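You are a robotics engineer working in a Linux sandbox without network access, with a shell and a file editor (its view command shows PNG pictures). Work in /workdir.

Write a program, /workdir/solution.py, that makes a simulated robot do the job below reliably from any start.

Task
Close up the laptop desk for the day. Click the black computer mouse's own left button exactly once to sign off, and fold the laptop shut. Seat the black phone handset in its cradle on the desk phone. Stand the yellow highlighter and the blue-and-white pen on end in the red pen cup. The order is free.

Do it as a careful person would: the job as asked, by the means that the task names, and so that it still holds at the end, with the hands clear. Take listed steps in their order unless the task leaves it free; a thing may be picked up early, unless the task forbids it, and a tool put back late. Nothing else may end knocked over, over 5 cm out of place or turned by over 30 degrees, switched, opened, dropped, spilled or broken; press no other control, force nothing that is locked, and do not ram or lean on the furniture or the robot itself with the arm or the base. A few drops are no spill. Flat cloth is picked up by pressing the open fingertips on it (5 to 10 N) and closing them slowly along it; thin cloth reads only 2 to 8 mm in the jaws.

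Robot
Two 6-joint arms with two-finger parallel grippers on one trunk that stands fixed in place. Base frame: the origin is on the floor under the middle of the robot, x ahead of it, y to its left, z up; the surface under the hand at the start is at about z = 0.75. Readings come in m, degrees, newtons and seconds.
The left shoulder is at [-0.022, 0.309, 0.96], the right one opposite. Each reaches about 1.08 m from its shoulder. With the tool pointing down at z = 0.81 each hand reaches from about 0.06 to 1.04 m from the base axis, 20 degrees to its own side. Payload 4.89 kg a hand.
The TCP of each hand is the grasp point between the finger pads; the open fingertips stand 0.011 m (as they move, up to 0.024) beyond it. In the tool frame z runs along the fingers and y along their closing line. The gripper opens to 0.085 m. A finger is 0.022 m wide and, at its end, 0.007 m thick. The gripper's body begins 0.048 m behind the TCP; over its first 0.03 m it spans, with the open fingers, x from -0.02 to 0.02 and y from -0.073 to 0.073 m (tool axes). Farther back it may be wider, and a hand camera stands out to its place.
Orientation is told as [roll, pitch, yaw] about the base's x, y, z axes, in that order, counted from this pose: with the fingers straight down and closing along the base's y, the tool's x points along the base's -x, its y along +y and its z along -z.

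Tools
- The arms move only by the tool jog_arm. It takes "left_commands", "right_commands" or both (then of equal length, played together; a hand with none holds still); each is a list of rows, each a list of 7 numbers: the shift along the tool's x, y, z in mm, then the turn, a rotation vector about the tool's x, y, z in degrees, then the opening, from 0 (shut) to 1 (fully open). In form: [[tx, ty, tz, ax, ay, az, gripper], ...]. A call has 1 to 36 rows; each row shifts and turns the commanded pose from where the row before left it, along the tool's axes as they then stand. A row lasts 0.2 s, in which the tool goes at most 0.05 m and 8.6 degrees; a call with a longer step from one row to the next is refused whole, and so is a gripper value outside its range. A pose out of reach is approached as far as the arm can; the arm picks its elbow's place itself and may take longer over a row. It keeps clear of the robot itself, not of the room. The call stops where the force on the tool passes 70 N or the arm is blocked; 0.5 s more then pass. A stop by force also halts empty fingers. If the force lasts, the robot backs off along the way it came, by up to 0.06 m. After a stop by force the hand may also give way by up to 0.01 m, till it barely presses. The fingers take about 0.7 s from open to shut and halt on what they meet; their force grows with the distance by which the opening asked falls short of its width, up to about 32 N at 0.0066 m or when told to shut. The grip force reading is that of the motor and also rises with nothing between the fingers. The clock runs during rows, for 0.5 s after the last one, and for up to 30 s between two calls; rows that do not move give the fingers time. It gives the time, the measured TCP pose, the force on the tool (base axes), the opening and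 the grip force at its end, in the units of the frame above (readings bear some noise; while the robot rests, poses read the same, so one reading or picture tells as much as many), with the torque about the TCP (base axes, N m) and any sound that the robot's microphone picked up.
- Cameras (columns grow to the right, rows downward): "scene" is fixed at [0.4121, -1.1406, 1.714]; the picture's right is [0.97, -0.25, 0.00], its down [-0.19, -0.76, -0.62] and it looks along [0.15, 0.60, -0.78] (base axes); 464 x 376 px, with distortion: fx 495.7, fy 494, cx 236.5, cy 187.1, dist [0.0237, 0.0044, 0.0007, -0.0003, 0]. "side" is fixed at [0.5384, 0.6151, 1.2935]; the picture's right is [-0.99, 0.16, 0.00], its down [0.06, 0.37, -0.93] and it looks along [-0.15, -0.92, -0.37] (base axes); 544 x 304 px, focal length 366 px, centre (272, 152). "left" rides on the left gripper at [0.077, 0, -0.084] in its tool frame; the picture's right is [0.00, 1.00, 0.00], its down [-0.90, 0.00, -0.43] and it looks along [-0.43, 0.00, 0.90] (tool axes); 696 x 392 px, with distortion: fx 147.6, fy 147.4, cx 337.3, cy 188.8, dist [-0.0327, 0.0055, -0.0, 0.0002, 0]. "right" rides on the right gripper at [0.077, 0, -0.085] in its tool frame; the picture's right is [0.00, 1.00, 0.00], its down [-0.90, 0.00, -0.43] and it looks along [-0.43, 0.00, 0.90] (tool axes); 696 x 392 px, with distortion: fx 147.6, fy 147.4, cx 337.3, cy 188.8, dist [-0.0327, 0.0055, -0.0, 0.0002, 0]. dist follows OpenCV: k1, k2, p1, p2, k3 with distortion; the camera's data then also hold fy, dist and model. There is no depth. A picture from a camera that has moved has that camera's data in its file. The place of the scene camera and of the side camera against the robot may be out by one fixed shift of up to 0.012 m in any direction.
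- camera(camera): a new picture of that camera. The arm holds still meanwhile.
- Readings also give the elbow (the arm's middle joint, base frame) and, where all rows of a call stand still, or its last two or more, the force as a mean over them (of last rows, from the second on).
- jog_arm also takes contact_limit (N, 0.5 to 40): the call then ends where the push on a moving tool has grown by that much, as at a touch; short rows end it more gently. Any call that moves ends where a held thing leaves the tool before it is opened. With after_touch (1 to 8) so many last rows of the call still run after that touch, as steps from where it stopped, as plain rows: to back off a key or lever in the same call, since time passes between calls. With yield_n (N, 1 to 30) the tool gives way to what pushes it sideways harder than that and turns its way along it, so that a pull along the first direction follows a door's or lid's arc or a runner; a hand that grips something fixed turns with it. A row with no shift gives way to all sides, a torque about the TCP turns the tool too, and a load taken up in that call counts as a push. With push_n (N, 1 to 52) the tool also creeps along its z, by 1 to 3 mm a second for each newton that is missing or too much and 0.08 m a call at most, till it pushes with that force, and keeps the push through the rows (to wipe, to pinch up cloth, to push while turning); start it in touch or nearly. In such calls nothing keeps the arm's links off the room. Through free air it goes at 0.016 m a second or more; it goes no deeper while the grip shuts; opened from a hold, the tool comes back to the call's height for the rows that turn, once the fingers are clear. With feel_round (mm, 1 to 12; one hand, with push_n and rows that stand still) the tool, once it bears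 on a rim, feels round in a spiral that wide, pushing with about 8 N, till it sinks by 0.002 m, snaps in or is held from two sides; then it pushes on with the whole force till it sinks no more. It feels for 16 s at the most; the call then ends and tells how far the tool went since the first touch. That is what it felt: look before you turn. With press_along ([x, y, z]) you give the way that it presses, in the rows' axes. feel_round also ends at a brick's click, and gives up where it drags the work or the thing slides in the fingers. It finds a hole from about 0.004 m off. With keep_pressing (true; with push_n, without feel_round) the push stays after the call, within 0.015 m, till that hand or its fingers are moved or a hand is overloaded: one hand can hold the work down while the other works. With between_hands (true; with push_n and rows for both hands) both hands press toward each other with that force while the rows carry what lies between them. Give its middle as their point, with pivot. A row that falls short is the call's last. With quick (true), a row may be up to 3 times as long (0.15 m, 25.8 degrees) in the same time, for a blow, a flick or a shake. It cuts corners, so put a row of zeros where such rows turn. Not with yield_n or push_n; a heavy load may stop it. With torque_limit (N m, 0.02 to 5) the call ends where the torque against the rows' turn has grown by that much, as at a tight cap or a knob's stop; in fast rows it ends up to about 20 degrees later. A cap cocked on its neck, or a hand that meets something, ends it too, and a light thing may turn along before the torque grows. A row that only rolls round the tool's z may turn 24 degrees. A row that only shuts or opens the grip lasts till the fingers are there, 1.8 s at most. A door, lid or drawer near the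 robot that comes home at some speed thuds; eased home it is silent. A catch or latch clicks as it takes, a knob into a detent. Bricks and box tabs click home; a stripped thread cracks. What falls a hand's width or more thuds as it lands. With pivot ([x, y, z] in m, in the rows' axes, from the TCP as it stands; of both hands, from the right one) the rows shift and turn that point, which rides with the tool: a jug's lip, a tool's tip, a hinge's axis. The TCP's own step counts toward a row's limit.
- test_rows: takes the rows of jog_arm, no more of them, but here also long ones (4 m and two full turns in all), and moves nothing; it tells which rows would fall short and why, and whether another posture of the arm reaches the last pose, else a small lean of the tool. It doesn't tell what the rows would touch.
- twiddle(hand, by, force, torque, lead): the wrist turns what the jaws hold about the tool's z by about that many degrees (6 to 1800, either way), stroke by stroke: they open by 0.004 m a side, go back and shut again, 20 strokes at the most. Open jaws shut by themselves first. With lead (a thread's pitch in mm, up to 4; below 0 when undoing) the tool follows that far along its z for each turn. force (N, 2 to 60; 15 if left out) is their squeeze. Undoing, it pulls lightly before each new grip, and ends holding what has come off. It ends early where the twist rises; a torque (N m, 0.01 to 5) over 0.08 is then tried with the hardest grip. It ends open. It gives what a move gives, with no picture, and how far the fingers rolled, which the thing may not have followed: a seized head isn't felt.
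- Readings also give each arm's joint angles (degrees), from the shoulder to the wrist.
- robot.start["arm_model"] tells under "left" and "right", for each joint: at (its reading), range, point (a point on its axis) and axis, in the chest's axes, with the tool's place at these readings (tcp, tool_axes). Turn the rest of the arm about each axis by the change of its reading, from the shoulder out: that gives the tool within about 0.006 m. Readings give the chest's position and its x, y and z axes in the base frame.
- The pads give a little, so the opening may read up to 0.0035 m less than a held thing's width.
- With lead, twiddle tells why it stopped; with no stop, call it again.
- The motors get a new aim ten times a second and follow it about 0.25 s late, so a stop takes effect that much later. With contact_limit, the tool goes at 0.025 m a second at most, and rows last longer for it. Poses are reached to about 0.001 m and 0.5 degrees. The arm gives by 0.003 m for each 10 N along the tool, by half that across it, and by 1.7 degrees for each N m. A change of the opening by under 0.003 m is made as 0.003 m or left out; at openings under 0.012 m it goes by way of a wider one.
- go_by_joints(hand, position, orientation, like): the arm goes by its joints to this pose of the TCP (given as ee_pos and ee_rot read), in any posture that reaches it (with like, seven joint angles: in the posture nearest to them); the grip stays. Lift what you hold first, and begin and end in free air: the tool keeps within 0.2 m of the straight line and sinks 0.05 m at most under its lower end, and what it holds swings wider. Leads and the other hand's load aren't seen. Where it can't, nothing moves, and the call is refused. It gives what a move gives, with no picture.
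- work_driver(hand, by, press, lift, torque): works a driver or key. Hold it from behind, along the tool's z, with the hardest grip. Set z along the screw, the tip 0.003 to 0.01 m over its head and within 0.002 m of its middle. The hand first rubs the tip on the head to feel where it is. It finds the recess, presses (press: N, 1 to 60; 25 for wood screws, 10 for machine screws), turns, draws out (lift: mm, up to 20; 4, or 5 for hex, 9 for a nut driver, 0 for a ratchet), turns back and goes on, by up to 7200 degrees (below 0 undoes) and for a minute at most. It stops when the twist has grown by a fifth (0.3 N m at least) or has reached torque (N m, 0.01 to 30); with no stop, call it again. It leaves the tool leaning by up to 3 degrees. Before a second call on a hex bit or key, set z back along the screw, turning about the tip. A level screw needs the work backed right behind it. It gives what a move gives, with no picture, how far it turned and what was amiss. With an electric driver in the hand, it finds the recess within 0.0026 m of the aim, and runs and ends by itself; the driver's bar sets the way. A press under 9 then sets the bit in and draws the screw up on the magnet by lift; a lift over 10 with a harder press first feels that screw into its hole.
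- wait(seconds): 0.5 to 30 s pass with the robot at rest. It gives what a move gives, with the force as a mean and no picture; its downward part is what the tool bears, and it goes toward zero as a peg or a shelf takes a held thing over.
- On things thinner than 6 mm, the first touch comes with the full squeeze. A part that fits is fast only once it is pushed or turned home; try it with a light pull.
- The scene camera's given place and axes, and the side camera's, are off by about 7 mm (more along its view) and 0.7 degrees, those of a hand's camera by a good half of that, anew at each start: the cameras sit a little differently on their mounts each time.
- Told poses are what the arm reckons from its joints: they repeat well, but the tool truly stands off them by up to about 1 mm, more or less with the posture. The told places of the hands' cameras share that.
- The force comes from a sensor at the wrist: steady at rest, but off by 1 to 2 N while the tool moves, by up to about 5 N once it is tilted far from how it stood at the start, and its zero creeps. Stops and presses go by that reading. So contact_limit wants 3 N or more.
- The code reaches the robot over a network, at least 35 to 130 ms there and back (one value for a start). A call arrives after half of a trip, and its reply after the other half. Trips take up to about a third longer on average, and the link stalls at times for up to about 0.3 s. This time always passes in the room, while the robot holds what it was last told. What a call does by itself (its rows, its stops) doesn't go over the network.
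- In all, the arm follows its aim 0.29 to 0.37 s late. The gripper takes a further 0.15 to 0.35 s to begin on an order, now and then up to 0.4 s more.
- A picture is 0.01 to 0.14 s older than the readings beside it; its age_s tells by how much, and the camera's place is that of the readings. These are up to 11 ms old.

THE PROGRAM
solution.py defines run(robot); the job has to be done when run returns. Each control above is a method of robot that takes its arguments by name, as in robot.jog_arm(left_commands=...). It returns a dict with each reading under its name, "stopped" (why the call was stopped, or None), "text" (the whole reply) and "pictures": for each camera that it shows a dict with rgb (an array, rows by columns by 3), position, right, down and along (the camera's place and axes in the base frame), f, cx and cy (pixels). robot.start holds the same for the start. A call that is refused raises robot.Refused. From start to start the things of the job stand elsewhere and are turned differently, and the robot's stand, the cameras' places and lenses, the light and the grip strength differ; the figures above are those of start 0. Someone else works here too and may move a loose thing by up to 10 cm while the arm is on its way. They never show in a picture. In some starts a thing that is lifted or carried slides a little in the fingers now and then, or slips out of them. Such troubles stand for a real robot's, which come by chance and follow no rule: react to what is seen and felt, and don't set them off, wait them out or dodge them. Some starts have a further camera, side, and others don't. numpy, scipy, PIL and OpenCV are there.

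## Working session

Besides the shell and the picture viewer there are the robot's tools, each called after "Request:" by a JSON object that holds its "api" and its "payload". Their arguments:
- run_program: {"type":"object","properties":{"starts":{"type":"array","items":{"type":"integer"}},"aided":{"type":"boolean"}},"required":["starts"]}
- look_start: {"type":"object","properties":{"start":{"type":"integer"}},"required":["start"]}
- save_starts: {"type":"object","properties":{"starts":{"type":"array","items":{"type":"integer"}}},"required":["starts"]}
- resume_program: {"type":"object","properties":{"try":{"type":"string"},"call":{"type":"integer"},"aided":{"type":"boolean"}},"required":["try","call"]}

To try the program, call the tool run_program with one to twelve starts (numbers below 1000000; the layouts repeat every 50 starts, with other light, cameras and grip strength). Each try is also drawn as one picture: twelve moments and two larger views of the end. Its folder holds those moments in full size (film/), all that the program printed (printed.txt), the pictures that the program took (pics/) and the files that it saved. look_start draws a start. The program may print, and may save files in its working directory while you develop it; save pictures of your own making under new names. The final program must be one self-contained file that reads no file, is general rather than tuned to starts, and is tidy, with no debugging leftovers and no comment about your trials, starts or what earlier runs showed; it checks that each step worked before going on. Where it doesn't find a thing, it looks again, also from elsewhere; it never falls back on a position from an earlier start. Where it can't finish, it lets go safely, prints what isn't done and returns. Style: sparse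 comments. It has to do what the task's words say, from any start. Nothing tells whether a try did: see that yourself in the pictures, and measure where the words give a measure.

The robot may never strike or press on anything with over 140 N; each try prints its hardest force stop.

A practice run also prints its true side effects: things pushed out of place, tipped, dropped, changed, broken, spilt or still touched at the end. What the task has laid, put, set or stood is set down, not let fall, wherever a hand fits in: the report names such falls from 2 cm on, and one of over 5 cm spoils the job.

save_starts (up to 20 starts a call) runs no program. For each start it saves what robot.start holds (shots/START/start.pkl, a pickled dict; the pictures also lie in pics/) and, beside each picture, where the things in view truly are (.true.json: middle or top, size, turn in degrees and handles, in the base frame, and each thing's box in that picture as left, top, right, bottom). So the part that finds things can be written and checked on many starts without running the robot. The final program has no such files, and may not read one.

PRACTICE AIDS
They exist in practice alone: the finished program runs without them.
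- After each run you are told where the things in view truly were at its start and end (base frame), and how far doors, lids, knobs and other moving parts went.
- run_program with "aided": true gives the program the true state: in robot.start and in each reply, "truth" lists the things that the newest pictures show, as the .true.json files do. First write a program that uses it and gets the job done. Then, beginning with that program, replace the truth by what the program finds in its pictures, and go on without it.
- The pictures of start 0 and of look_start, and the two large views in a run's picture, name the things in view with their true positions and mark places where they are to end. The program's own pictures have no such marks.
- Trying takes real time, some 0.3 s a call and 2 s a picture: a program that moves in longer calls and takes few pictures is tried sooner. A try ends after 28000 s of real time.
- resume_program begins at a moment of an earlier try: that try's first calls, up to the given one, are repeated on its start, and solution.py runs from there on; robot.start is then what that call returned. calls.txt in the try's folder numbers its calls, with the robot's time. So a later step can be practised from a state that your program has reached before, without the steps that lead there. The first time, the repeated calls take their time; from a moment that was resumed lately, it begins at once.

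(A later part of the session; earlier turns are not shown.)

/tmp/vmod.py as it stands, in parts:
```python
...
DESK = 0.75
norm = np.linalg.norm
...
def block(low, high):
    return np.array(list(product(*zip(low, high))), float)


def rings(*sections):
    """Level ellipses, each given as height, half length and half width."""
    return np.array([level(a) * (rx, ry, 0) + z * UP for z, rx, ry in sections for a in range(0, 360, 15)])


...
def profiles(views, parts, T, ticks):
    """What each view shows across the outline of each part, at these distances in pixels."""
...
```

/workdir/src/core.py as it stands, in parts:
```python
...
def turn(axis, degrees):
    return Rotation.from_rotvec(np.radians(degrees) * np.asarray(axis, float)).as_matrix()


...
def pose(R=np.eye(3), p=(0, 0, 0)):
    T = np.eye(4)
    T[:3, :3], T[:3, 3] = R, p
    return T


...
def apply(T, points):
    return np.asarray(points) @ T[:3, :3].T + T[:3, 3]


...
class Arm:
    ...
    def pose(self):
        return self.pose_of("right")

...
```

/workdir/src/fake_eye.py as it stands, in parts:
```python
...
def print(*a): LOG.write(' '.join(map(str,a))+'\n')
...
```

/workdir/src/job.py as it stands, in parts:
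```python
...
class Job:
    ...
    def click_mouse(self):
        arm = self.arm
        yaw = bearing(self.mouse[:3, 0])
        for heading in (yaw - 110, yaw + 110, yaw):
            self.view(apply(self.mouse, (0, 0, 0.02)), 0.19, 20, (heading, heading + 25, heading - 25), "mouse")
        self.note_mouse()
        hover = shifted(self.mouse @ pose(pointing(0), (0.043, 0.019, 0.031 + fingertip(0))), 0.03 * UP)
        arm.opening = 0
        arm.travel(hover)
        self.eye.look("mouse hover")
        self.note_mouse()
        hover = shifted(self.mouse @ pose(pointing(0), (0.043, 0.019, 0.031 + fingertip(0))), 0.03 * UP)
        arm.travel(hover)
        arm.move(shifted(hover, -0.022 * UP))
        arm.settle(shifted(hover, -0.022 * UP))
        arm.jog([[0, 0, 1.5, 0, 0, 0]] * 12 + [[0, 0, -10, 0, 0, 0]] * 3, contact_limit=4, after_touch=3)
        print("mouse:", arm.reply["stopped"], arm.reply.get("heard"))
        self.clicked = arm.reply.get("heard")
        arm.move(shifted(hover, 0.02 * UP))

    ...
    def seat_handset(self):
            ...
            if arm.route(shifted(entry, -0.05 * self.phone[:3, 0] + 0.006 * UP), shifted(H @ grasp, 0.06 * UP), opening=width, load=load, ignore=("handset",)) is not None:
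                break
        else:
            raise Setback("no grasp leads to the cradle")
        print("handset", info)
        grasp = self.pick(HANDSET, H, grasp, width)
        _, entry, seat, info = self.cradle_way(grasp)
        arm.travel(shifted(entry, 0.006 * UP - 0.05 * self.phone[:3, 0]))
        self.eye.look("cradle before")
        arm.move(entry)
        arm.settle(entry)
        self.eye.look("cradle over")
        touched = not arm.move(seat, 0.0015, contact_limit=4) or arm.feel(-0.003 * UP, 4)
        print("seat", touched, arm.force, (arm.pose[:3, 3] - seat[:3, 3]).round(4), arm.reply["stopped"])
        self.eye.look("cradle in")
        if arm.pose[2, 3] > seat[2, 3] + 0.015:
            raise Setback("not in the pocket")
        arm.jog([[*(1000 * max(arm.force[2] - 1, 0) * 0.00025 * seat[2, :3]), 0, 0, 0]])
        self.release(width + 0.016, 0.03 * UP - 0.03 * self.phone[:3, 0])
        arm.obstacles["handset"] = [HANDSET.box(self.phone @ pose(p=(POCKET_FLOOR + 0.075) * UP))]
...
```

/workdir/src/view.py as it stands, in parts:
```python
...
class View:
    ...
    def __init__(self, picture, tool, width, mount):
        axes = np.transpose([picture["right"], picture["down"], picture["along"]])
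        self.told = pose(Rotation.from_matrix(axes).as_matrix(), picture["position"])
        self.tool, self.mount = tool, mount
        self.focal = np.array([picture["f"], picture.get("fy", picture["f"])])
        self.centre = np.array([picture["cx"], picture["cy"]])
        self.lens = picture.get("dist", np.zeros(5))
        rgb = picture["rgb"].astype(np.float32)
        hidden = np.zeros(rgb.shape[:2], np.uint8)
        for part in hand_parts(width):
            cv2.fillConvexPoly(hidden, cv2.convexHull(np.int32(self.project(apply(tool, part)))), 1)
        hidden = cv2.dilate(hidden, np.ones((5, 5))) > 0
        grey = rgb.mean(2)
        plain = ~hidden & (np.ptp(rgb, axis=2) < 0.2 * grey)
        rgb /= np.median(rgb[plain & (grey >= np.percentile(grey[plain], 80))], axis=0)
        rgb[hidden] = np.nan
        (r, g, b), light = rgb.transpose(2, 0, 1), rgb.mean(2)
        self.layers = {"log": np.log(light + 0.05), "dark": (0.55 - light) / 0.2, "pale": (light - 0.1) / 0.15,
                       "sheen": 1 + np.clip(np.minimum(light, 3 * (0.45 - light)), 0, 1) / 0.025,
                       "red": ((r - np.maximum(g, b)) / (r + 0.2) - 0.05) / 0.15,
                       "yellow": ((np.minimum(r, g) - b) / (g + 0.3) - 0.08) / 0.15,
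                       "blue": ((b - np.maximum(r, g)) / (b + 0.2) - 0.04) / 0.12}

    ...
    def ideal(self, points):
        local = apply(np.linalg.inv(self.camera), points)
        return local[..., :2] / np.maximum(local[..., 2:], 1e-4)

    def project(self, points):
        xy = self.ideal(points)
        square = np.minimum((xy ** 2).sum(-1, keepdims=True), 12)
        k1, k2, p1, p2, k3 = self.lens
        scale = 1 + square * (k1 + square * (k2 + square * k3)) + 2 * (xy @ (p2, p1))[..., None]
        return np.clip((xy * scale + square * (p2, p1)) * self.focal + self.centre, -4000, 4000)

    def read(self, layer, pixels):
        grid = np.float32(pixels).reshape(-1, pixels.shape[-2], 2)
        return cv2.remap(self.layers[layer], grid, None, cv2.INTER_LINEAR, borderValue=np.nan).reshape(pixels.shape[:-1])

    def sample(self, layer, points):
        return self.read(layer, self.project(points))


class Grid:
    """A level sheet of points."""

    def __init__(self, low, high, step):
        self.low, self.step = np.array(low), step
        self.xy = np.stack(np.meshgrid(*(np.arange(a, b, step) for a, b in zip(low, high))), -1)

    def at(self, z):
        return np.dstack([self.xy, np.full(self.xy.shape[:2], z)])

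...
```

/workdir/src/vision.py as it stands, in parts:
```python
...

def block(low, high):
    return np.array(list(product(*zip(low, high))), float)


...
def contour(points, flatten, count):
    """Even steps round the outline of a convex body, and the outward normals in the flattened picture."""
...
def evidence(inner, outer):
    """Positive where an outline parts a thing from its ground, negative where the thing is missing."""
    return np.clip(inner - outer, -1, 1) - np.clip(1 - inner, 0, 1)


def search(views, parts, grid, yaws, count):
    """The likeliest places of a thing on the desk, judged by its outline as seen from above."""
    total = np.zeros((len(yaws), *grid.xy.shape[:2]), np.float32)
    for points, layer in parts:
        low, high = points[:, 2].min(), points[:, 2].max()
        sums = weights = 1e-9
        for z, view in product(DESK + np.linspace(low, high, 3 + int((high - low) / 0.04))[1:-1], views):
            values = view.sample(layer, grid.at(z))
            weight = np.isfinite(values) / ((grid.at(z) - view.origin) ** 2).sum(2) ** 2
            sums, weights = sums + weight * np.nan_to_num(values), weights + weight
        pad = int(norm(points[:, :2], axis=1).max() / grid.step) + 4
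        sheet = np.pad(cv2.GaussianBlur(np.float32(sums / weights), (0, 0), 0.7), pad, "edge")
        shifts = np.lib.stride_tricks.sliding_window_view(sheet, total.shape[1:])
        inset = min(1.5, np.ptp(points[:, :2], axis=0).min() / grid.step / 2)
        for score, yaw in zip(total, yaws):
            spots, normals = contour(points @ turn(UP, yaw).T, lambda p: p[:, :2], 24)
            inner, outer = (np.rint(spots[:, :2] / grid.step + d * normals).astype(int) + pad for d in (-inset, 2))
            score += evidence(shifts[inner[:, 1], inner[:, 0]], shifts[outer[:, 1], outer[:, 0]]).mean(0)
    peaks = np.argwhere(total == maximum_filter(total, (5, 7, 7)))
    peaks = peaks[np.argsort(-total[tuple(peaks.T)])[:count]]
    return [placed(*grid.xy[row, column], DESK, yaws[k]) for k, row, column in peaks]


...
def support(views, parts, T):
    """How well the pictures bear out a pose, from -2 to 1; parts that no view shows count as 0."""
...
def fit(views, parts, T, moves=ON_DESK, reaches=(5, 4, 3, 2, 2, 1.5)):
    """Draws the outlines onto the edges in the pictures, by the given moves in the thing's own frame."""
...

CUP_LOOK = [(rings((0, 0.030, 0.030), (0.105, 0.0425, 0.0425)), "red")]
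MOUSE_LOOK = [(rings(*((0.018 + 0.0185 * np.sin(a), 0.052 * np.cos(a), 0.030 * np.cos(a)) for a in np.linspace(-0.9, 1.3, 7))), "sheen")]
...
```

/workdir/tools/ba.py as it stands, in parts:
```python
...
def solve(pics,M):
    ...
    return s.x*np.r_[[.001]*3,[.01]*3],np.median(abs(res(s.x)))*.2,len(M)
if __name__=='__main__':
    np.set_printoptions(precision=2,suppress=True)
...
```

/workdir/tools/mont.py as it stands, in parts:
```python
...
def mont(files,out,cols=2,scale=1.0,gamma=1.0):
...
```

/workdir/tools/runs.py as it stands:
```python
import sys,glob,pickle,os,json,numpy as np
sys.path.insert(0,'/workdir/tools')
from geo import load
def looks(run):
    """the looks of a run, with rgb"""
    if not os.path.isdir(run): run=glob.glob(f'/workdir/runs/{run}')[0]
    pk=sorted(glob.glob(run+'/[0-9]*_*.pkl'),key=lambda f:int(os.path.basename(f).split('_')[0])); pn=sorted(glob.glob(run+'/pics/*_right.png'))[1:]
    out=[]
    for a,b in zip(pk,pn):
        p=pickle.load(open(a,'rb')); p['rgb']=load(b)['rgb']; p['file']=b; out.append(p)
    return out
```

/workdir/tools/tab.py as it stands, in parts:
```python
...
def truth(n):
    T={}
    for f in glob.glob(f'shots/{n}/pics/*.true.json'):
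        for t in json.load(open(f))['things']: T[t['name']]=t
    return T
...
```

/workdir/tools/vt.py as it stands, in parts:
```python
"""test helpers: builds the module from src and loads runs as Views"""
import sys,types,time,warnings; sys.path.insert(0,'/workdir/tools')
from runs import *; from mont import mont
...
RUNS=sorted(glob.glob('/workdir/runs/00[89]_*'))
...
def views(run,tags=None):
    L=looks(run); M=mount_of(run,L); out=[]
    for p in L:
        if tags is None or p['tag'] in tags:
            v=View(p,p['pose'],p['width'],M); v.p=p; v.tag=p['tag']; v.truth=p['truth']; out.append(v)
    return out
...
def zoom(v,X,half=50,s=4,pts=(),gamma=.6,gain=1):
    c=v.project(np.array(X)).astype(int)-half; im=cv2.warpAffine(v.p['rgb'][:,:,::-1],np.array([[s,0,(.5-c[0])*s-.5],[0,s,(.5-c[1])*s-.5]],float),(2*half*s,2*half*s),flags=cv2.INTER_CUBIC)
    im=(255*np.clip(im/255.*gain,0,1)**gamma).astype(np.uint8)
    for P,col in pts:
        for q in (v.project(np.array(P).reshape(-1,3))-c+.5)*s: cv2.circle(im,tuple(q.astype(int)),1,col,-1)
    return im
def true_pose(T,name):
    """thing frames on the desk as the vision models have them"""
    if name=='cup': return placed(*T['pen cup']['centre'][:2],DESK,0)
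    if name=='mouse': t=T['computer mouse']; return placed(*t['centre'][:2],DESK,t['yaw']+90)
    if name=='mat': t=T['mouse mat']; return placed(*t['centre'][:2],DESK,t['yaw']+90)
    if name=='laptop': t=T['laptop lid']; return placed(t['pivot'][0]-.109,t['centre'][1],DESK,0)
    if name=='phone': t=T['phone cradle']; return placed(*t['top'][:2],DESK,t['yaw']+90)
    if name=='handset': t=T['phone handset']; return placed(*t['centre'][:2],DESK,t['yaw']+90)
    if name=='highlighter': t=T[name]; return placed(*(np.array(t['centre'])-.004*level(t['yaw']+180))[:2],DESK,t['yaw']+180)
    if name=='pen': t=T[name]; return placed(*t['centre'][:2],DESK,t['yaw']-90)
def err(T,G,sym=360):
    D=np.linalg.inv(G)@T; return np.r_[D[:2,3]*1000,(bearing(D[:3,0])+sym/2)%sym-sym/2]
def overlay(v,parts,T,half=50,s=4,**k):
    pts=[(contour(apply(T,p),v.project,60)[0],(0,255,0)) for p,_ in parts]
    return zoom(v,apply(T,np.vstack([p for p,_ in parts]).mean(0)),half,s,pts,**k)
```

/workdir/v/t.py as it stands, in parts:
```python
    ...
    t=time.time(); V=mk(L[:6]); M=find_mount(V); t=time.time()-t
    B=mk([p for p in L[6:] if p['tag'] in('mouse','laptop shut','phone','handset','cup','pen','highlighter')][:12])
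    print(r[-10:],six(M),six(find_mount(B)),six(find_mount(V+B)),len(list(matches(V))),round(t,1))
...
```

```bash
cd /workdir && cat > tools/dims.py <<'E'
"""fits model dimensions to the pictures with the true poses"""
import sys; sys.path.insert(0,'/workdir/tools')
from vt import *
np.set_printoptions(precision=4,suppress=True,linewidth=200)
def dims(data,make,x0,reaches=(3,2.5,2,2,1.5,1.5,1.5)):
    x=np.array(x0,float); t=np.arange(len(x))
    for reach in reaches:
        ticks=np.arange(-reach-1,reach+1.1,.5); A=np.eye(len(x))*2.; b=np.zeros(len(x)); W=0;M=0
        variants=[make(x+.0005*(t==k)) for k in t]
        for V,T in data:
            for pi,part in enumerate(make(x)):
                for view,spots,normals,values in profiles(V,[part],T,ticks):
                    slope=np.maximum(values[:,:-3]-values[:,3:],0)*np.clip(values[:,:-3],0,1); off=(ticks[:-3]+ticks[3:])/2
                    slope*=np.exp(-(off/reach)**2/2); miss=slope**4@off/((slope**4).sum(1)+1e-9); w=np.minimum(slope.max(1),1)**2/(1+(2*miss/reach)**2)
                    P=view.project(apply(T,part[0])); here=view.project(spots)
                    # hull neighbours of each sample
                    h=cv2.convexHull(np.float32(P),returnPoints=False)[:,0]; h2=np.roll(h,-1); d=P[h2]-P[h]
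                    s=np.clip(((here[:,None]-P[h])*d).sum(2)/((d**2).sum(1)+1e-9),0,1); k=norm(here[:,None]-P[h]-s[...,None]*d,axis=2).argmin(1); s=s[np.arange(len(k)),k][:,None]
                    J=[]
                    for var in variants:
                        D=view.project(apply(T,var[pi][0]))-P; J.append(((D[h[k]]*(1-s)+D[h2[k]]*s)*normals).sum(1))
                    J=np.array(J); A+=J*w@J.T; b+=J@(w*miss); W+=w.sum(); M+=(w*miss**2).sum()
        x+=.0005*np.linalg.solve(A,b)
    print('rms',np.sqrt(M/W).round(2),'x',x); return x
def data(name,tags):
    out=[]
    for run in RUNS:
        V=views(run,tags+('survey',)); V0=[v for v in V if v.tag in tags]
        if name in('handset','highlighter','pen','cup'):
            key={'handset':'phone handset','cup':'pen cup'}.get(name,name); V0=[v for v in V0 if norm(np.subtract(v.truth[key]['centre'],V[5].truth[key]['centre']))<.001]
        out.append((V0,true_pose(V0[0].truth|V[5].truth if name!='mouse' else V0[-1].truth,name)))
    return out
if __name__=='__main__':
    D=data('phone',('phone','cradle before','cradle over','laptop shut','handset'))
    def mk(x): return [(block((x[0],-0.03,0),(x[1],x[2],x[3])),'dark'),(np.array([(x[4],v,x[5]) for v in x[8:10]]+[(x[6],v,x[7]) for v in x[8:10]]),'pale'),(rings((0,x[13],x[13]))+x[10:13],'pale')]
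    x=dims(D,mk,(-.088,.075,.03,.042,.035,.08,.063,.09,-.125,-.037,.015,-.12,.07,.003),(5,4,3,3,2,2,2,1.5,1.5))
    mont([overlay(v,mk(x),T,70,3) for V,T in D[3:6] for v in V if v.tag!='handset'][:12],'v/a.png',4)
    D=data('cup',('survey','cup')); dims(D,lambda x:[(rings((0,x[0],x[0]),(x[2],x[1],x[1])),'red')],(.03,.0425,.105))
    D=data('handset',('handset','handset hover')); dims(D,lambda x:[(block((-x[0],-x[1],0),(x[0],x[1],x[2])),'dark')],(.013,.023,.15))
    D=data('highlighter',('highlighter','highlighter hover')); dims(D,lambda x:[(block((x[0],-x[3],0),(x[1],x[3],x[4])),'yellow'),(block((x[2],-x[5],0),(x[0],x[5],x[6])),'dark')],(-.0115,.0405,-.0405,.012,.016,.012,.016))
    D=data('pen',('pen','pen hover')); dims(D,lambda x:[(block((x[0],-x[3],.004),(x[1],x[3],.006)),'blue'),(block((x[2],-x[4],.004),(x[0],x[4],.006)),'pale')],(.022,.07,-.06,.0045,.0045))
    D=data('laptop',('survey',))
    def mk(x): return [(block((x[0],-x[2],0),(x[1],x[2],x[3])),'dark'),(apply(pose(turn(Y,75),(.109,0,.024)),block((x[4],-x[5],x[6]),(0,x[5],.005))),'dark')]
    dims(D,mk,(-.11,.11,.175,.018,-.22,.175,-.005))
    D=data('mouse',('mouse','mouse hover'))
    dims(D,lambda x:[(rings(*((x[0]+x[1]*np.sin(a),x[2]*np.cos(a),x[3]*np.cos(a)) for a in np.linspace(-0.9,1.3,7)))+(x[4],0,0),'sheen')],(.018,.0185,.052,.03,0))
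E
python3 tools/dims.py
```

```text
rms 0.39 x [-0.0866  0.0809  0.0305  0.042   0.0395  0.0792  0.0626  0.0891 -0.1285 -0.0385  0.0159 -0.1216  0.0703  0.0043]
rms 0.41 x [0.031  0.0426 0.1031]Traceback (most recent call last):
  File "/workdir/tools/dims.py", line 39, in <module>
    D=data('handset',('handset','handset hover')); dims(D,lambda x:[(block((-x[0],-x[1],0),(x[0],x[1],x[2])),'dark')],(.013,.023,.15))
  File "/workdir/tools/dims.py", line 31, in data
    out.append((V0,true_pose(V0[0].truth|V[5].truth if name!='mouse' else V0[-1].truth,name)))
                             ~~^^^
IndexError: list index out of range
```

View /workdir/v/a.png

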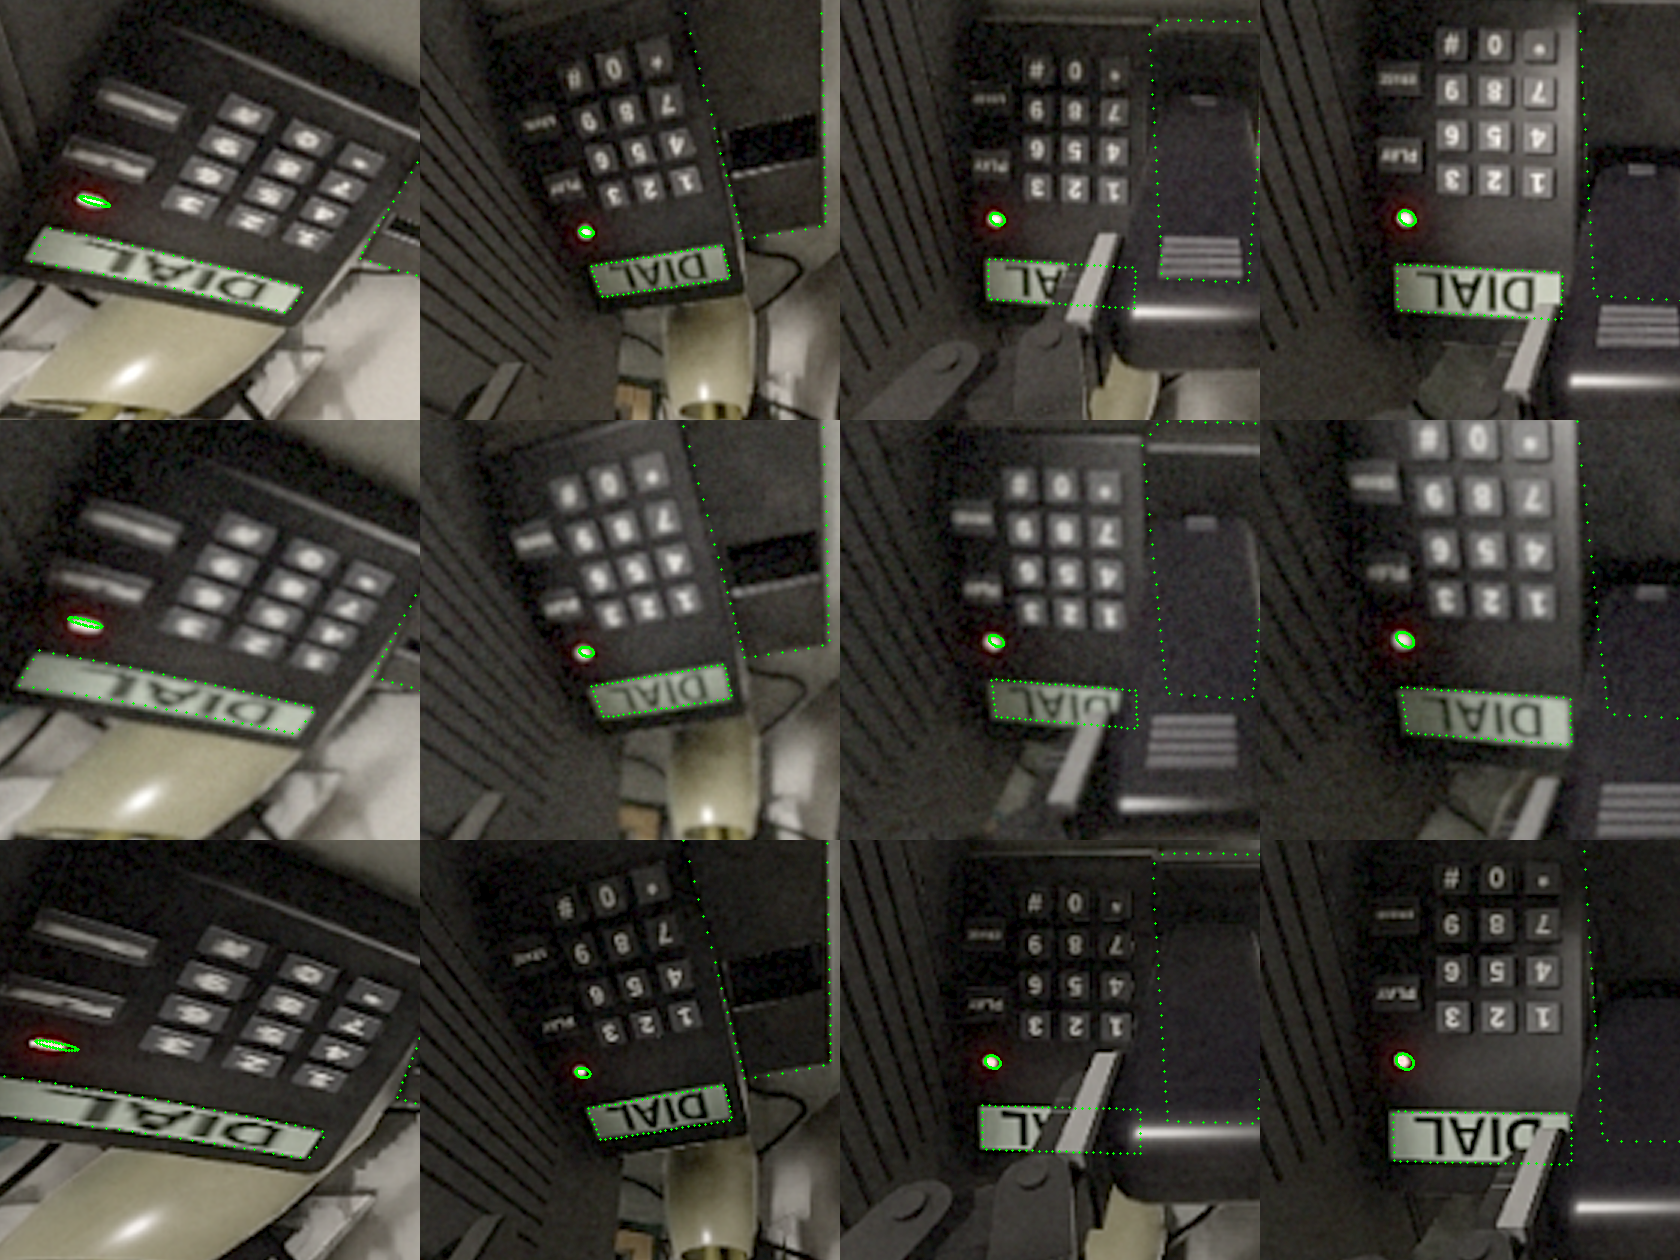

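```bash
cd /workdir && python3 - <<'E'
s=open('tools/dims.py').read()
s=s.replace("        out.append((V0,true_pose","        if V0: out.append((V0,true_pose")
s=s.replace("    D=data('phone'","    if 0: D=data('phone'").replace("    x=dims(D,mk,(-.088","    if 0: x=dims(D,mk,(-.088").replace("    mont([overlay(v,mk(x)","    if 0: mont([overlay(v,mk(x)")
open('tools/dims.py','w').write(s)
E
python3 tools/dims.py
cat > /tmp/a.py <<'E'
import sys; sys.path.insert(0,'/workdir/tools')
from vt import *
ims=[]
for run in RUNS:
    V=views(run,('cradle after',))
    if V:
        v=V[-1]; ph=true_pose(v.truth,'phone'); t=v.truth['phone handset']; print(run[-8:],t['centre'],t['yaw'],t['tilt'])
        ims.append(zoom(v,apply(ph,(0.02,-.04,.07)),64,3,gamma=.55))
mont(ims,'v/a.png',5,1)
E
python3 /tmp/a.py
```

```text
rms 0.41 x [0.031  0.0426 0.1031]
rms 0.42 x [0.01   0.0202 0.1453]
rms 0.38 x [-0.0107  0.0391 -0.0399  0.0118  0.0143  0.0121  0.014 ]
rms 0.4 x [ 0.0238  0.07   -0.059   0.0049  0.0039]
rms 0.35 x [-0.1063  0.1104  0.1741  0.0135 -0.2152  0.1749 -0.0005]
rms 0.48 x [0.0134 0.0174 0.0539 0.0307 0.0005]
8_start1 [0.887, -0.855, 0.837] 39.0 0
8_start2 [0.837, -0.806, 0.837] 40.0 0
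_start11 [0.838, -0.853, 0.837] -145.0 0
_start12 [0.886, -0.854, 0.837] -144.0 0
_start13 [0.839, -0.803, 0.837] 39.0 0
9_start3 [0.839, -0.802, 0.837] -140.0 0
9_start5 [0.837, -0.803, 0.837] 37.0 0
9_start6 [0.837, -0.854, 0.837] -142.0 0
9_start7 [0.886, -0.854, 0.837] 37.0 0
9_start8 [0.887, -0.853, 0.837] 37.0 0
9_start9 [0.837, -0.804, 0.837] -143.0 0
```

View /workdir/v/a.png

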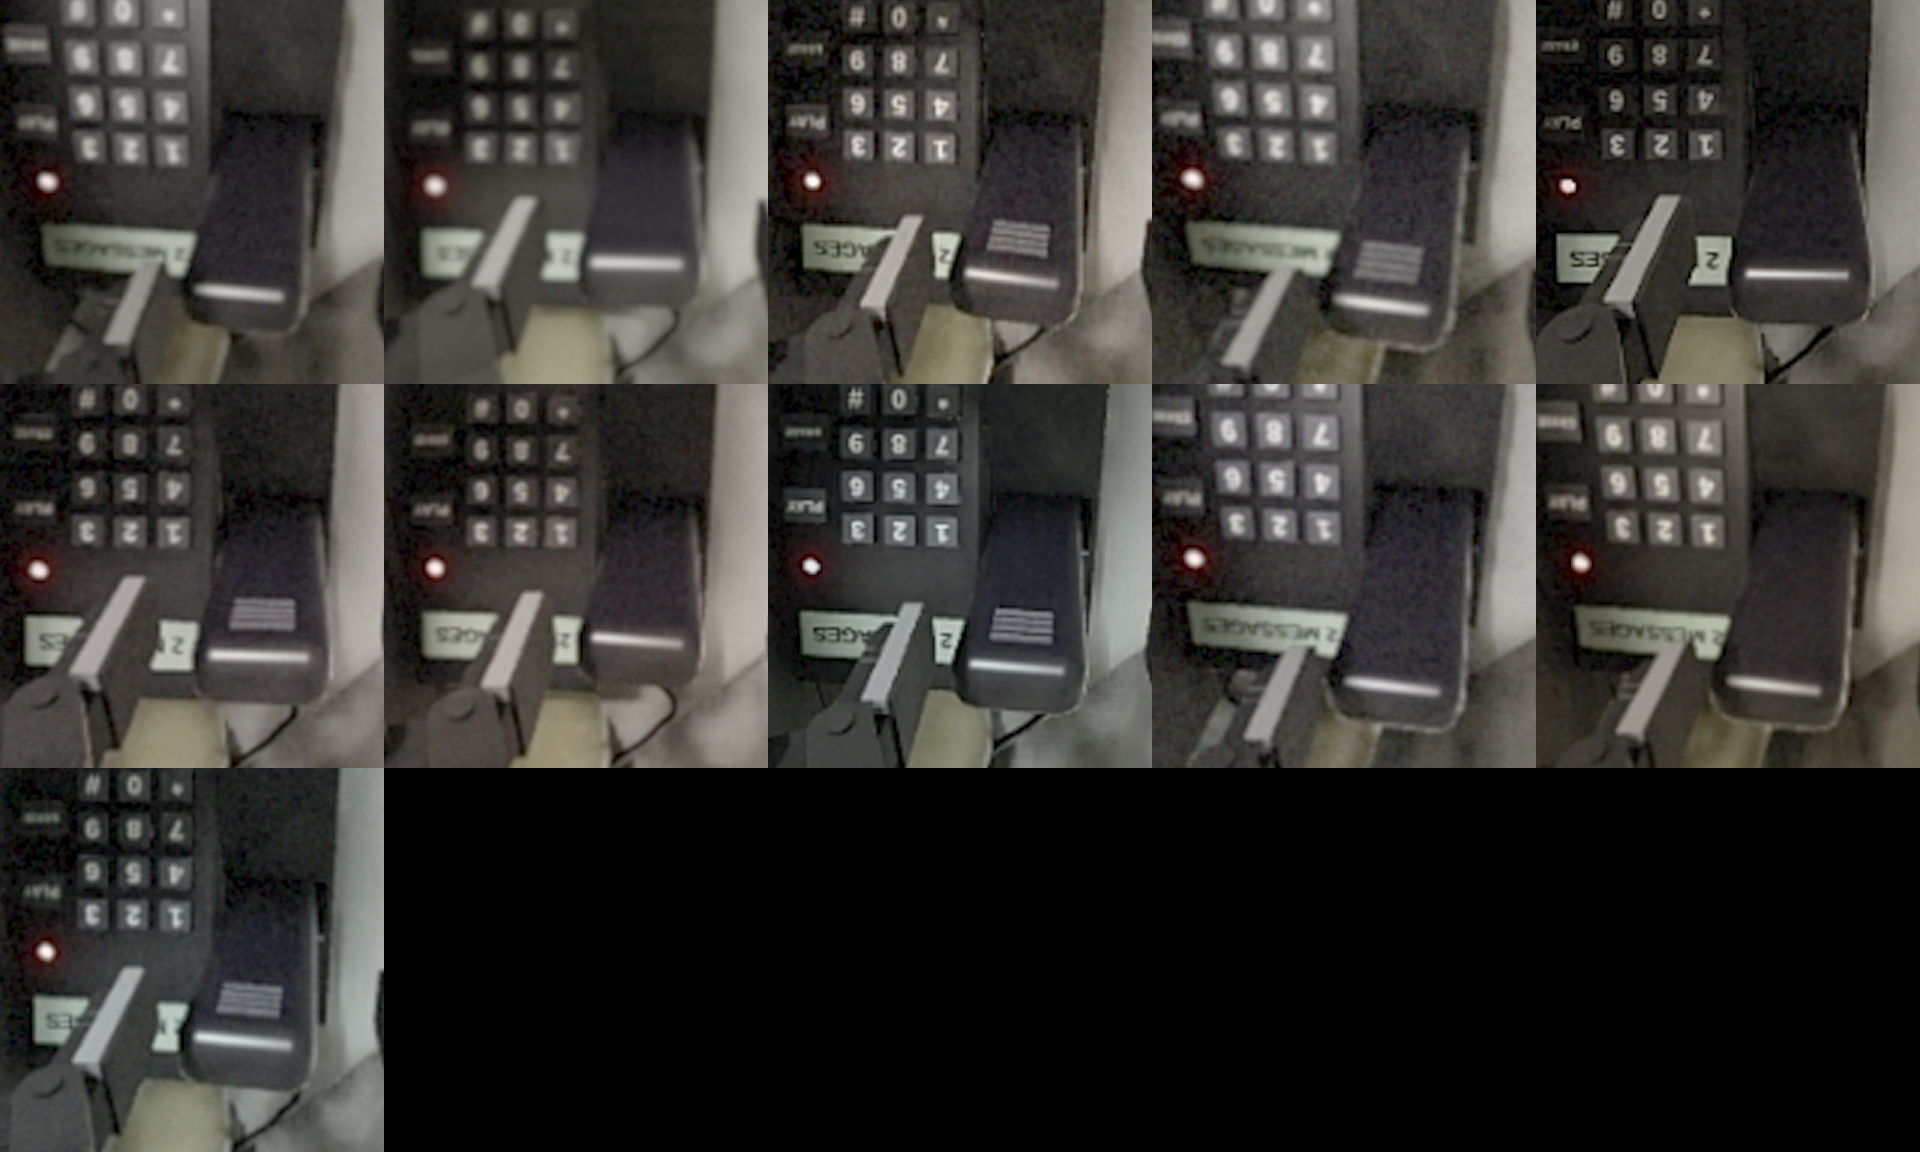

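```bash
cd /workdir && python3 - <<'E'
s=open('src/view.py').read()
s=s.replace('''"sheen": 1 + np.clip(np.minimum(light, 3 * (0.45 - light)), 0, 1) / 0.025,''','''"sheen": 1 + light / 0.025,''')
s=s.replace('''    def sample(self, layer, points):
        return self.read(layer, self.project(points))
''','''    def sample(self, layer, points):
        return self.read(layer, self.project(points))

    def covered(self, points, margin):
        """The pixels behind a convex body, grown or shrunk by a margin."""
        mask = np.zeros(self.shape, np.uint8)
        if abs(self.ideal(points)).max() < 20:
            cv2.fillPoly(mask, [np.int32(self.project(contour(points, self.ideal, 200)[0]) + 0.5)], 1)
        return (cv2.dilate if margin > 0 else cv2.erode)(mask, np.ones((2 * abs(margin) + 1,) * 2)) > 0
''')
s=s.replace('''        hidden = np.zeros(rgb.shape[:2], np.uint8)
''','''        self.shape = rgb.shape[:2]
        hidden = np.zeros(self.shape, np.uint8)
''')
open('src/view.py','w').write(s)
s=open('src/vision.py').read()
s=s.replace('''def block(low, high):
    return np.array(list(product(*zip(low, high))), float)
''','''def block(low, high, radius=0):
    """Points that span a box with rounded edges."""
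    core = np.array(list(product(*zip(np.add(low, radius), np.subtract(high, radius)))), float)
    out = np.array([d / norm(d) for d in product((-1, 0, 1), repeat=3) if any(d)])
    return (core[:, None] + radius * out).reshape(-1, 3) if radius else core
''')
a=s.index('        low, high = points[:, 2]'); b=s.index('        shifts = ')
s=s[:a]+'''        pad = int(norm(points[:, :2], axis=1).max() / grid.step) + 4
        sheet = np.pad(top_view(views, layer, grid, points[:, 2].min(), points[:, 2].max()), pad, constant_values=np.nan)
'''+s[b:]
s=s.replace('''score += evidence(shifts[inner[:, 1], inner[:, 0]], shifts[outer[:, 1], outer[:, 0]]).mean(0)''','''score += np.nan_to_num(evidence(shifts[inner[:, 1], inner[:, 0]], shifts[outer[:, 1], outer[:, 0]])).mean(0)''')
s=s.replace('''def search(''','''def top_view(views, layer, grid, low, high):
    """A layer between two heights as seen from above; a dark thing has to be dark in every view."""
    levels = [grid.at(DESK + z) for z in np.linspace(low, high, 3 + int((high - low) / 0.04))[1:-1]]
    values = np.array([view.sample(layer, points) for view, points in product(views, levels)])
    if layer in ("dark", "off mat"):
        return np.fmin.reduce(values)
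    weights = np.isfinite(values) / np.array([norm(points - view.origin, axis=2) ** 4 for view, points in product(views, levels)])
    total = weights.sum(0)
    return np.float32((weights * np.nan_to_num(values)).sum(0) / np.where(total > 0, total, np.nan))


def search(''')
a=s.index('CUP_LOOK')
s=s[:a]+'''CUP_LOOK = [(rings((0, 0.031, 0.031), (0.1035, 0.0426, 0.0426)), "red")]
DOME = rings(*((0.0135 + 0.0175 * np.sin(a), 0.054 * np.cos(a), 0.0307 * np.cos(a)) for a in np.linspace(-0.7, 1.3, 7)))
MOUSE_LOOK = [(DOME, "on mat"), (DOME, "off mat")]
MAT = np.vstack([rings((0.003, 0.04, 0.04)) + corner for corner in block((-0.05, -0.07, 0), (0.05, 0.07, 0))[::2]])
LAPTOP_LOOK = [(block((-0.1065, -0.174, 0), (0.11, 0.174, 0.014)), "dark")]
LID_LOOK = [(block((-0.2152, -0.175, -0.001), (0, 0.175, 0.005)), "dark")]
HANDSET_LOOK = [(block((-0.013, -0.023, 0), (0.013, 0.023, 0.15), 0.008), "dark")]
HIGHLIGHTER_LOOK = [(block((-0.0107, -0.012, 0), (0.0395, 0.012, 0.0145)), "yellow"), (block((-0.04, -0.012, 0), (-0.0107, 0.012, 0.0145)), "dark")]
PEN_LOOK = [(block((0.0238, -0.0048, 0.004), (0.07, 0.0048, 0.006)), "blue"), (block((-0.059, -0.004, 0.004), (0.0238, 0.004, 0.006)), "pale")]
DISPLAY = np.array([(x, y, z) for x, z in ((0.0395, 0.0792), (0.0626, 0.0891)) for y in (-0.1285, -0.0385)])
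PHONE_LOOK = [(block((-0.0866, -0.03, 0), (0.081, 0.0305, 0.042)), "dark"), (DISPLAY, "pale"),
              (rings((0.0703, 0.0043, 0.0043)) + (0.0159, -0.1216, 0), "pale")]


def split_at_mat(views, mat):
    for view in views:
        view.layers["on mat"] = np.where(view.covered(apply(mat, MAT), -3), view.layers["sheen"], np.nan)
        view.layers["off mat"] = np.where(view.covered(apply(mat, MAT), 2), np.nan, view.layers["dark"])
'''
open('src/vision.py','w').write(s)
E
cat > /tmp/a.py <<'E'
import sys; sys.path.insert(0,'/workdir/tools')
from vt import *
G=Grid((0.2,-1.0),(1.05,0.2),0.004)
J={'cup':(CUP_LOOK,[0],1),'mouse':(MOUSE_LOOK,range(-90,90,15),180),'mat':([(MAT,'dark')],range(-90,90,5),180),'laptop':(LAPTOP_LOOK,range(-30,31,3),360),'phone':(PHONE_LOOK,range(-90,91,5),360),'handset':(HANDSET_LOOK,range(0,180,20),180),'highlighter':(HIGHLIGHTER_LOOK,range(0,360,12),360),'pen':(PEN_LOOK,range(0,360,5),360)}
R=[views(r,('survey',)) for r in RUNS]
for name in sys.argv[1:] or J:
    parts,yaws,sym=J[name]; print('==',name)
    for run,V in zip(RUNS,R):
        tr=true_pose(V[5].truth,name); t=time.time()
        if name=='mouse': split_at_mat(V,fit(V,[(MAT,'dark')],true_pose(V[5].truth,'mat')))
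        C=search(V,parts,G,list(yaws),10); t1=time.time()
        C2=[fit(V,parts,T,reaches=(5,3)) for T in C]; S=np.array([support(V,parts,T) for T in C2])
        good=np.array([norm(err(T,tr,sym)[:2])<15 for T in C2])
        T=fit(V,parts,C2[S.argmax()])
        print(run[-7:],'rank',good.argmax() if good.any() else None,'S %.2f other %.2f'%(S[good].max(initial=-9),S[~good].max(initial=-9)),err(C2[np.where(good,-9,S).argmax()],tr,sym).round(),err(T,tr,sym),'%.2f'%support(V,parts,T),'t %.1f %.1f'%(t1-t,time.time()-t1))
E
python3 /tmp/a.py mouse handset laptop phone mat highlighter
```

```text
== mouse
_start0 rank 0 S 0.32 other 0.30 [561. 155.  20.] [ 1.4 -1.1  0.1] 0.31 t 0.6 0.3
_start1 rank 3 S 0.28 other 0.34 [563. 158.  51.] [565.  157.9  50.2] 0.33 t 0.5 0.3
_start2 rank 0 S 0.34 other 0.35 [66. 88. 28.] [64.7 89.2 25.1] 0.40 t 0.7 0.3
start11 rank 0 S 0.35 other 0.31 [559. 153.  23.] [-0.7 -1.7 -2.5] 0.33 t 0.6 0.3
start12 rank 0 S 0.26 other 0.33 [562. 158.  51.] [564.5 158.7  51.5] 0.33 t 0.5 0.2
start13 rank 1 S 0.28 other 0.29 [561. 159.  31.] [558.6 157.2  27.2] 0.30 t 0.4 0.2
_start3 rank 0 S 0.26 other 0.26 [572. 167.  53.] [574.9 169.   52.9] 0.26 t 0.5 0.2
_start4 rank 0 S 0.29 other 0.34 [565. 163.  45.] [560.9 159.   44.8] 0.36 t 0.5 0.2
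_start5 rank 0 S 0.34 other 0.32 [563. 160.  33.] [ 0.4 -1.1 -1.3] 0.33 t 0.5 0.2
_start6 rank 0 S 0.35 other 0.29 [560. 156.  21.] [ 0.2  0.2 -0.8] 0.32 t 0.5 0.2
_start7 rank 0 S 0.23 other 0.33 [558. 155.  24.] [559.4 157.8  26.8] 0.32 t 0.5 0.2
_start8 rank 3 S 0.29 other 0.33 [560. 160.  52.] [562.3 160.2  53.1] 0.32 t 0.5 0.2
_start9 rank 0 S 0.31 other 0.31 [562. 159.  34.] [-1.1 -2.  -1.9] 0.31 t 0.4 0.2
== handset
_start0 rank 0 S 0.70 other 0.34 [-11. -20. -62.] [ 0.6 -1.8 -3.7] 0.70 t 0.3 0.1
_start1 rank 0 S 0.56 other 0.18 [-315. -197.  -22.] [-2.7  4.1  4.6] 0.55 t 0.3 0.1
_start2 rank 1 S 0.39 other 0.12 [ 146. -262.  -66.] [-1.9 -3.8 -0.2] 0.40 t 0.3 0.1
start11 rank 0 S 0.72 other 0.13 [-89. 378.  62.] [ 0.8  0.2 -4.6] 0.76 t 0.3 0.1
start12 rank 5 S 0.52 other 0.15 [-279.  384.   68.] [1.4 2.1 4.5] 0.53 t 0.3 0.1
start13 rank 0 S 0.43 other 0.17 [128. -93.  88.] [-0.2  0.3 -6.9] 0.44 t 0.3 0.1
_start3 rank 0 S 0.64 other 0.10 [-134.  119.   39.] [-0.2  1.4 -4.5] 0.62 t 0.3 0.2
_start4 rank None S -9.00 other 0.14 [108. 120.  37.] [108.4 121.5  37.1] 0.14 t 0.4 0.2
_start5 rank 1 S 0.42 other 0.10 [-242.  -58.   77.] [-2.2  0.6  1.2] 0.47 t 0.4 0.2
_start6 rank 0 S 0.24 other 0.14 [ 12. -30.  16.] [ 0.5 -1.1  2.2] 0.23 t 0.3 0.2
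_start7 rank 1 S 0.63 other 0.13 [-154. -482.   13.] [0.6 0.3 8.6] 0.63 t 0.3 0.2
_start8 rank 1 S 0.52 other 0.12 [ 235. -184.   89.] [-0.  -2.1 -5. ] 0.52 t 0.3 0.2
_start9 rank 0 S 0.54 other 0.15 [ 32. 495.  56.] [ 0.  -1.8  1. ] 0.57 t 0.3 0.2
== laptop
_start0 rank 0 S 0.77 other 0.32 [ 1. 64. -0.] [ 0.7  0.2 -0.1] 0.77 t 0.4 0.1
_start1 rank 0 S 0.85 other 0.41 [ 3. 63.  0.] [ 2.8 -0.4 -0.1] 0.85 t 0.3 0.1
_start2 rank 0 S 0.70 other 0.38 [ 2. 57. -0.] [ 1.9 -0.1  0. ] 0.71 t 0.4 0.1
start11 rank 0 S 0.83 other 0.43 [ 0. 51. -0.] [ 0.3 -1.4 -0.1] 0.83 t 0.4 0.1
start12 rank 0 S 0.85 other 0.36 [ 2. 59.  0.] [ 2.4 -0.6  0.1] 0.85 t 0.4 0.1
start13 rank 0 S 0.76 other 0.43 [-2. 68. -0.] [-1.7  1.5 -0. ] 0.76 t 0.4 0.1
_start3 rank 0 S 0.80 other 0.50 [ 0. 51.  0.] [ 0.3 -0.9 -0.1] 0.80 t 0.4 0.1
_start4 rank 0 S 0.68 other 0.33 [-1. 66.  0.] [-0.4 -0.3 -0. ] 0.68 t 0.4 0.1
_start5 rank 0 S 0.83 other 0.50 [ 0. 57. -0.] [ 0.   2.2 -0. ] 0.83 t 0.4 0.1
_start6 rank 0 S 0.73 other 0.34 [-0. 59. -0.] [-0.5  0.6 -0.1] 0.73 t 0.3 0.1
_start7 rank 0 S 0.89 other 0.44 [-2. 51. -0.] [-1.5  0.3 -0.1] 0.89 t 0.3 0.1
_start8 rank 0 S 0.77 other 0.33 [  0. 133.  -0.] [ 0.1  1.6 -0.1] 0.76 t 0.3 0.1
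_start9 rank 0 S 0.75 other 0.44 [-0. 54.  0.] [-0.1  0.5  0.1] 0.75 t 0.3 0.1
== phone
_start0 rank 0 S 0.66 other 0.17 [-26. -13.  17.] [-1.5  1.6  0.1] 0.69 t 1.5 0.3
_start1 rank 0 S 0.69 other 0.19 [-645.  231.   48.] [ 1.8 -0.5 -0.1] 0.79 t 1.8 0.3
_start2 rank 0 S 0.79 other 0.17 [ 44. -51.  89.] [ 1.2 -0.5  0.5] 0.78 t 1.8 0.5
start11 rank 0 S 0.64 other 0.51 [18.  1. -6.] [ 7.  -2.7 -0.2] 0.68 t 1.8 0.4
start12 rank 0 S 0.71 other 0.23 [-807.  294.   49.] [2.8 0.1 0.3] 0.71 t 1.7 0.3
start13 rank 0 S 0.71 other 0.27 [-16. -11.  10.] [-2.2 -1.6 -0. ] 0.76 t 1.5 0.5
_start3 rank 0 S 0.79 other 0.24 [-22. -15.  15.] [-0.2 -1.2  0.2] 0.79 t 2.0 0.5
_start4 rank 0 S 0.75 other 0.61 [-16.  -7.   8.] [-4.  -1.7  1. ] 0.78 t 2.1 0.5
_start5 rank 0 S 0.65 other 0.35 [-20.  -7.  10.] [-5.4  1.   0.5] 0.72 t 1.6 0.3
_start6 rank 0 S 0.34 other 0.21 [-20. -11.  13.] [ 2.3  2.1 -2. ] 0.70 t 1.6 0.3
_start7 rank 0 S 0.70 other 0.25 [-23. -10.  11.] [-3.2 -0.9 -0.4] 0.78 t 1.6 0.3
_start8 rank 0 S 0.63 other 0.23 [-24. -11.  12.] [-4.7  1.   0.4] 0.63 t 1.6 0.4
_start9 rank 0 S 0.79 other 0.09 [45. -4. 21.] [ 0.9 -1.1  0.1] 0.79 t 1.8 0.3
== mat
_start0 rank 0 S 0.86 other 0.44 [ 377. -166.   80.] [ 2.5  1.1 -0. ] 0.87 t 0.5 0.1
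_start1 rank 0 S 0.86 other 0.47 [ 380. -167.   81.] [ 1.1  0.6 -0.1] 0.87 t 0.5 0.1
_start2 rank 0 S 0.75 other 0.43 [ 339. -403.  -62.] [ 2.3 -0.7  0.2] 0.76 t 0.5 0.1
start11 rank 0 S 0.92 other 0.41 [ 377. -168.   80.] [ 1.1  0.4 -0.2] 0.92 t 0.5 0.1
start12 rank 0 S 0.85 other 0.48 [ 362. -144.   -9.] [-0.4 -0.7  0.2] 0.83 t 0.6 0.2
start13 rank 0 S 0.87 other 0.45 [421.  14.  79.] [-0.3  1.4 -0.1] 0.87 t 0.6 0.1
_start3 rank 0 S 0.84 other 0.41 [ 362. -138.  -10.] [ 1.5 -0.8  0. ] 0.84 t 0.6 0.2
_start4 rank 0 S 0.84 other 0.47 [ 361. -138.  -10.] [ 0.2 -1.   0.3] 0.84 t 0.6 0.1
_start5 rank 0 S 0.75 other 0.46 [ 362. -139.  -10.] [2.3 0.9 0.1] 0.75 t 0.5 0.1
_start6 rank 0 S 0.89 other 0.35 [386.  -1.  -9.] [1.1 1.6 0. ] 0.89 t 0.7 0.2
_start7 rank 0 S 0.82 other 0.49 [ 360. -139.   -9.] [-0.4  1.8  0.1] 0.82 t 0.6 0.1
_start8 rank 0 S 0.78 other 0.44 [410.  15.  80.] [1.  2.2 0.1] 0.78 t 0.5 0.1
_start9 rank 0 S 0.81 other 0.41 [ 361. -139.  -10.] [ 1.  -0.4  0.1] 0.82 t 0.5 0.1
== highlighter
_start0 rank 0 S 0.80 other 0.31 [ 30.   0. 180.] [1.  0.3 0.2] 0.79 t 0.8 0.2
_start1 rank 0 S 0.74 other 0.33 [ 30.  -0. 180.] [ 0.4  0.  -0.2] 0.74 t 0.8 0.2
_start2 rank 0 S 0.85 other 0.30 [  29.    1. -180.] [0.9 1.  0.9] 0.84 t 0.9 0.2
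start11 rank 0 S 0.80 other 0.33 [ 28.  -1. 179.] [-0.7 -0.5  0.3] 0.78 t 0.9 0.2
start12 rank 0 S 0.64 other 0.29 [  28.   -1. -180.] [ 0.1 -1.5  0.5] 0.66 t 0.9 0.3
start13 rank 0 S 0.90 other 0.32 [  26.    1. -180.] [-2.6  0.6  0.8] 0.89 t 1.0 0.2
_start3 rank 0 S 0.89 other 0.32 [  28.    0. -180.] [-0.4  0.1  0.4] 0.88 t 0.9 0.2
_start4 rank 0 S 0.83 other 0.30 [ 27.  -0. 177.] [-2.1  0.1  1.1] 0.82 t 1.0 0.2
_start5 rank 0 S 0.88 other 0.31 [  28.    0. -180.] [-0.6  0.3  1. ] 0.89 t 1.0 0.2
_start6 rank 0 S 0.75 other 0.31 [ 27.   0. 179.] [-1.5  0.6  0.6] 0.74 t 0.9 0.2
_start7 rank 0 S 0.76 other 0.32 [ 28.  -0. 179.] [-1.3  0.2  0.2] 0.75 t 0.9 0.2
_start8 rank 0 S 0.65 other 0.32 [ 27.   1. 178.] [-1.3  1.3 -0.5] 0.65 t 0.9 0.2
_start9 rank 0 S 0.89 other 0.31 [  27.   -0. -180.] [-1.6 -0.1  1. ] 0.88 t 1.0 0.3
```

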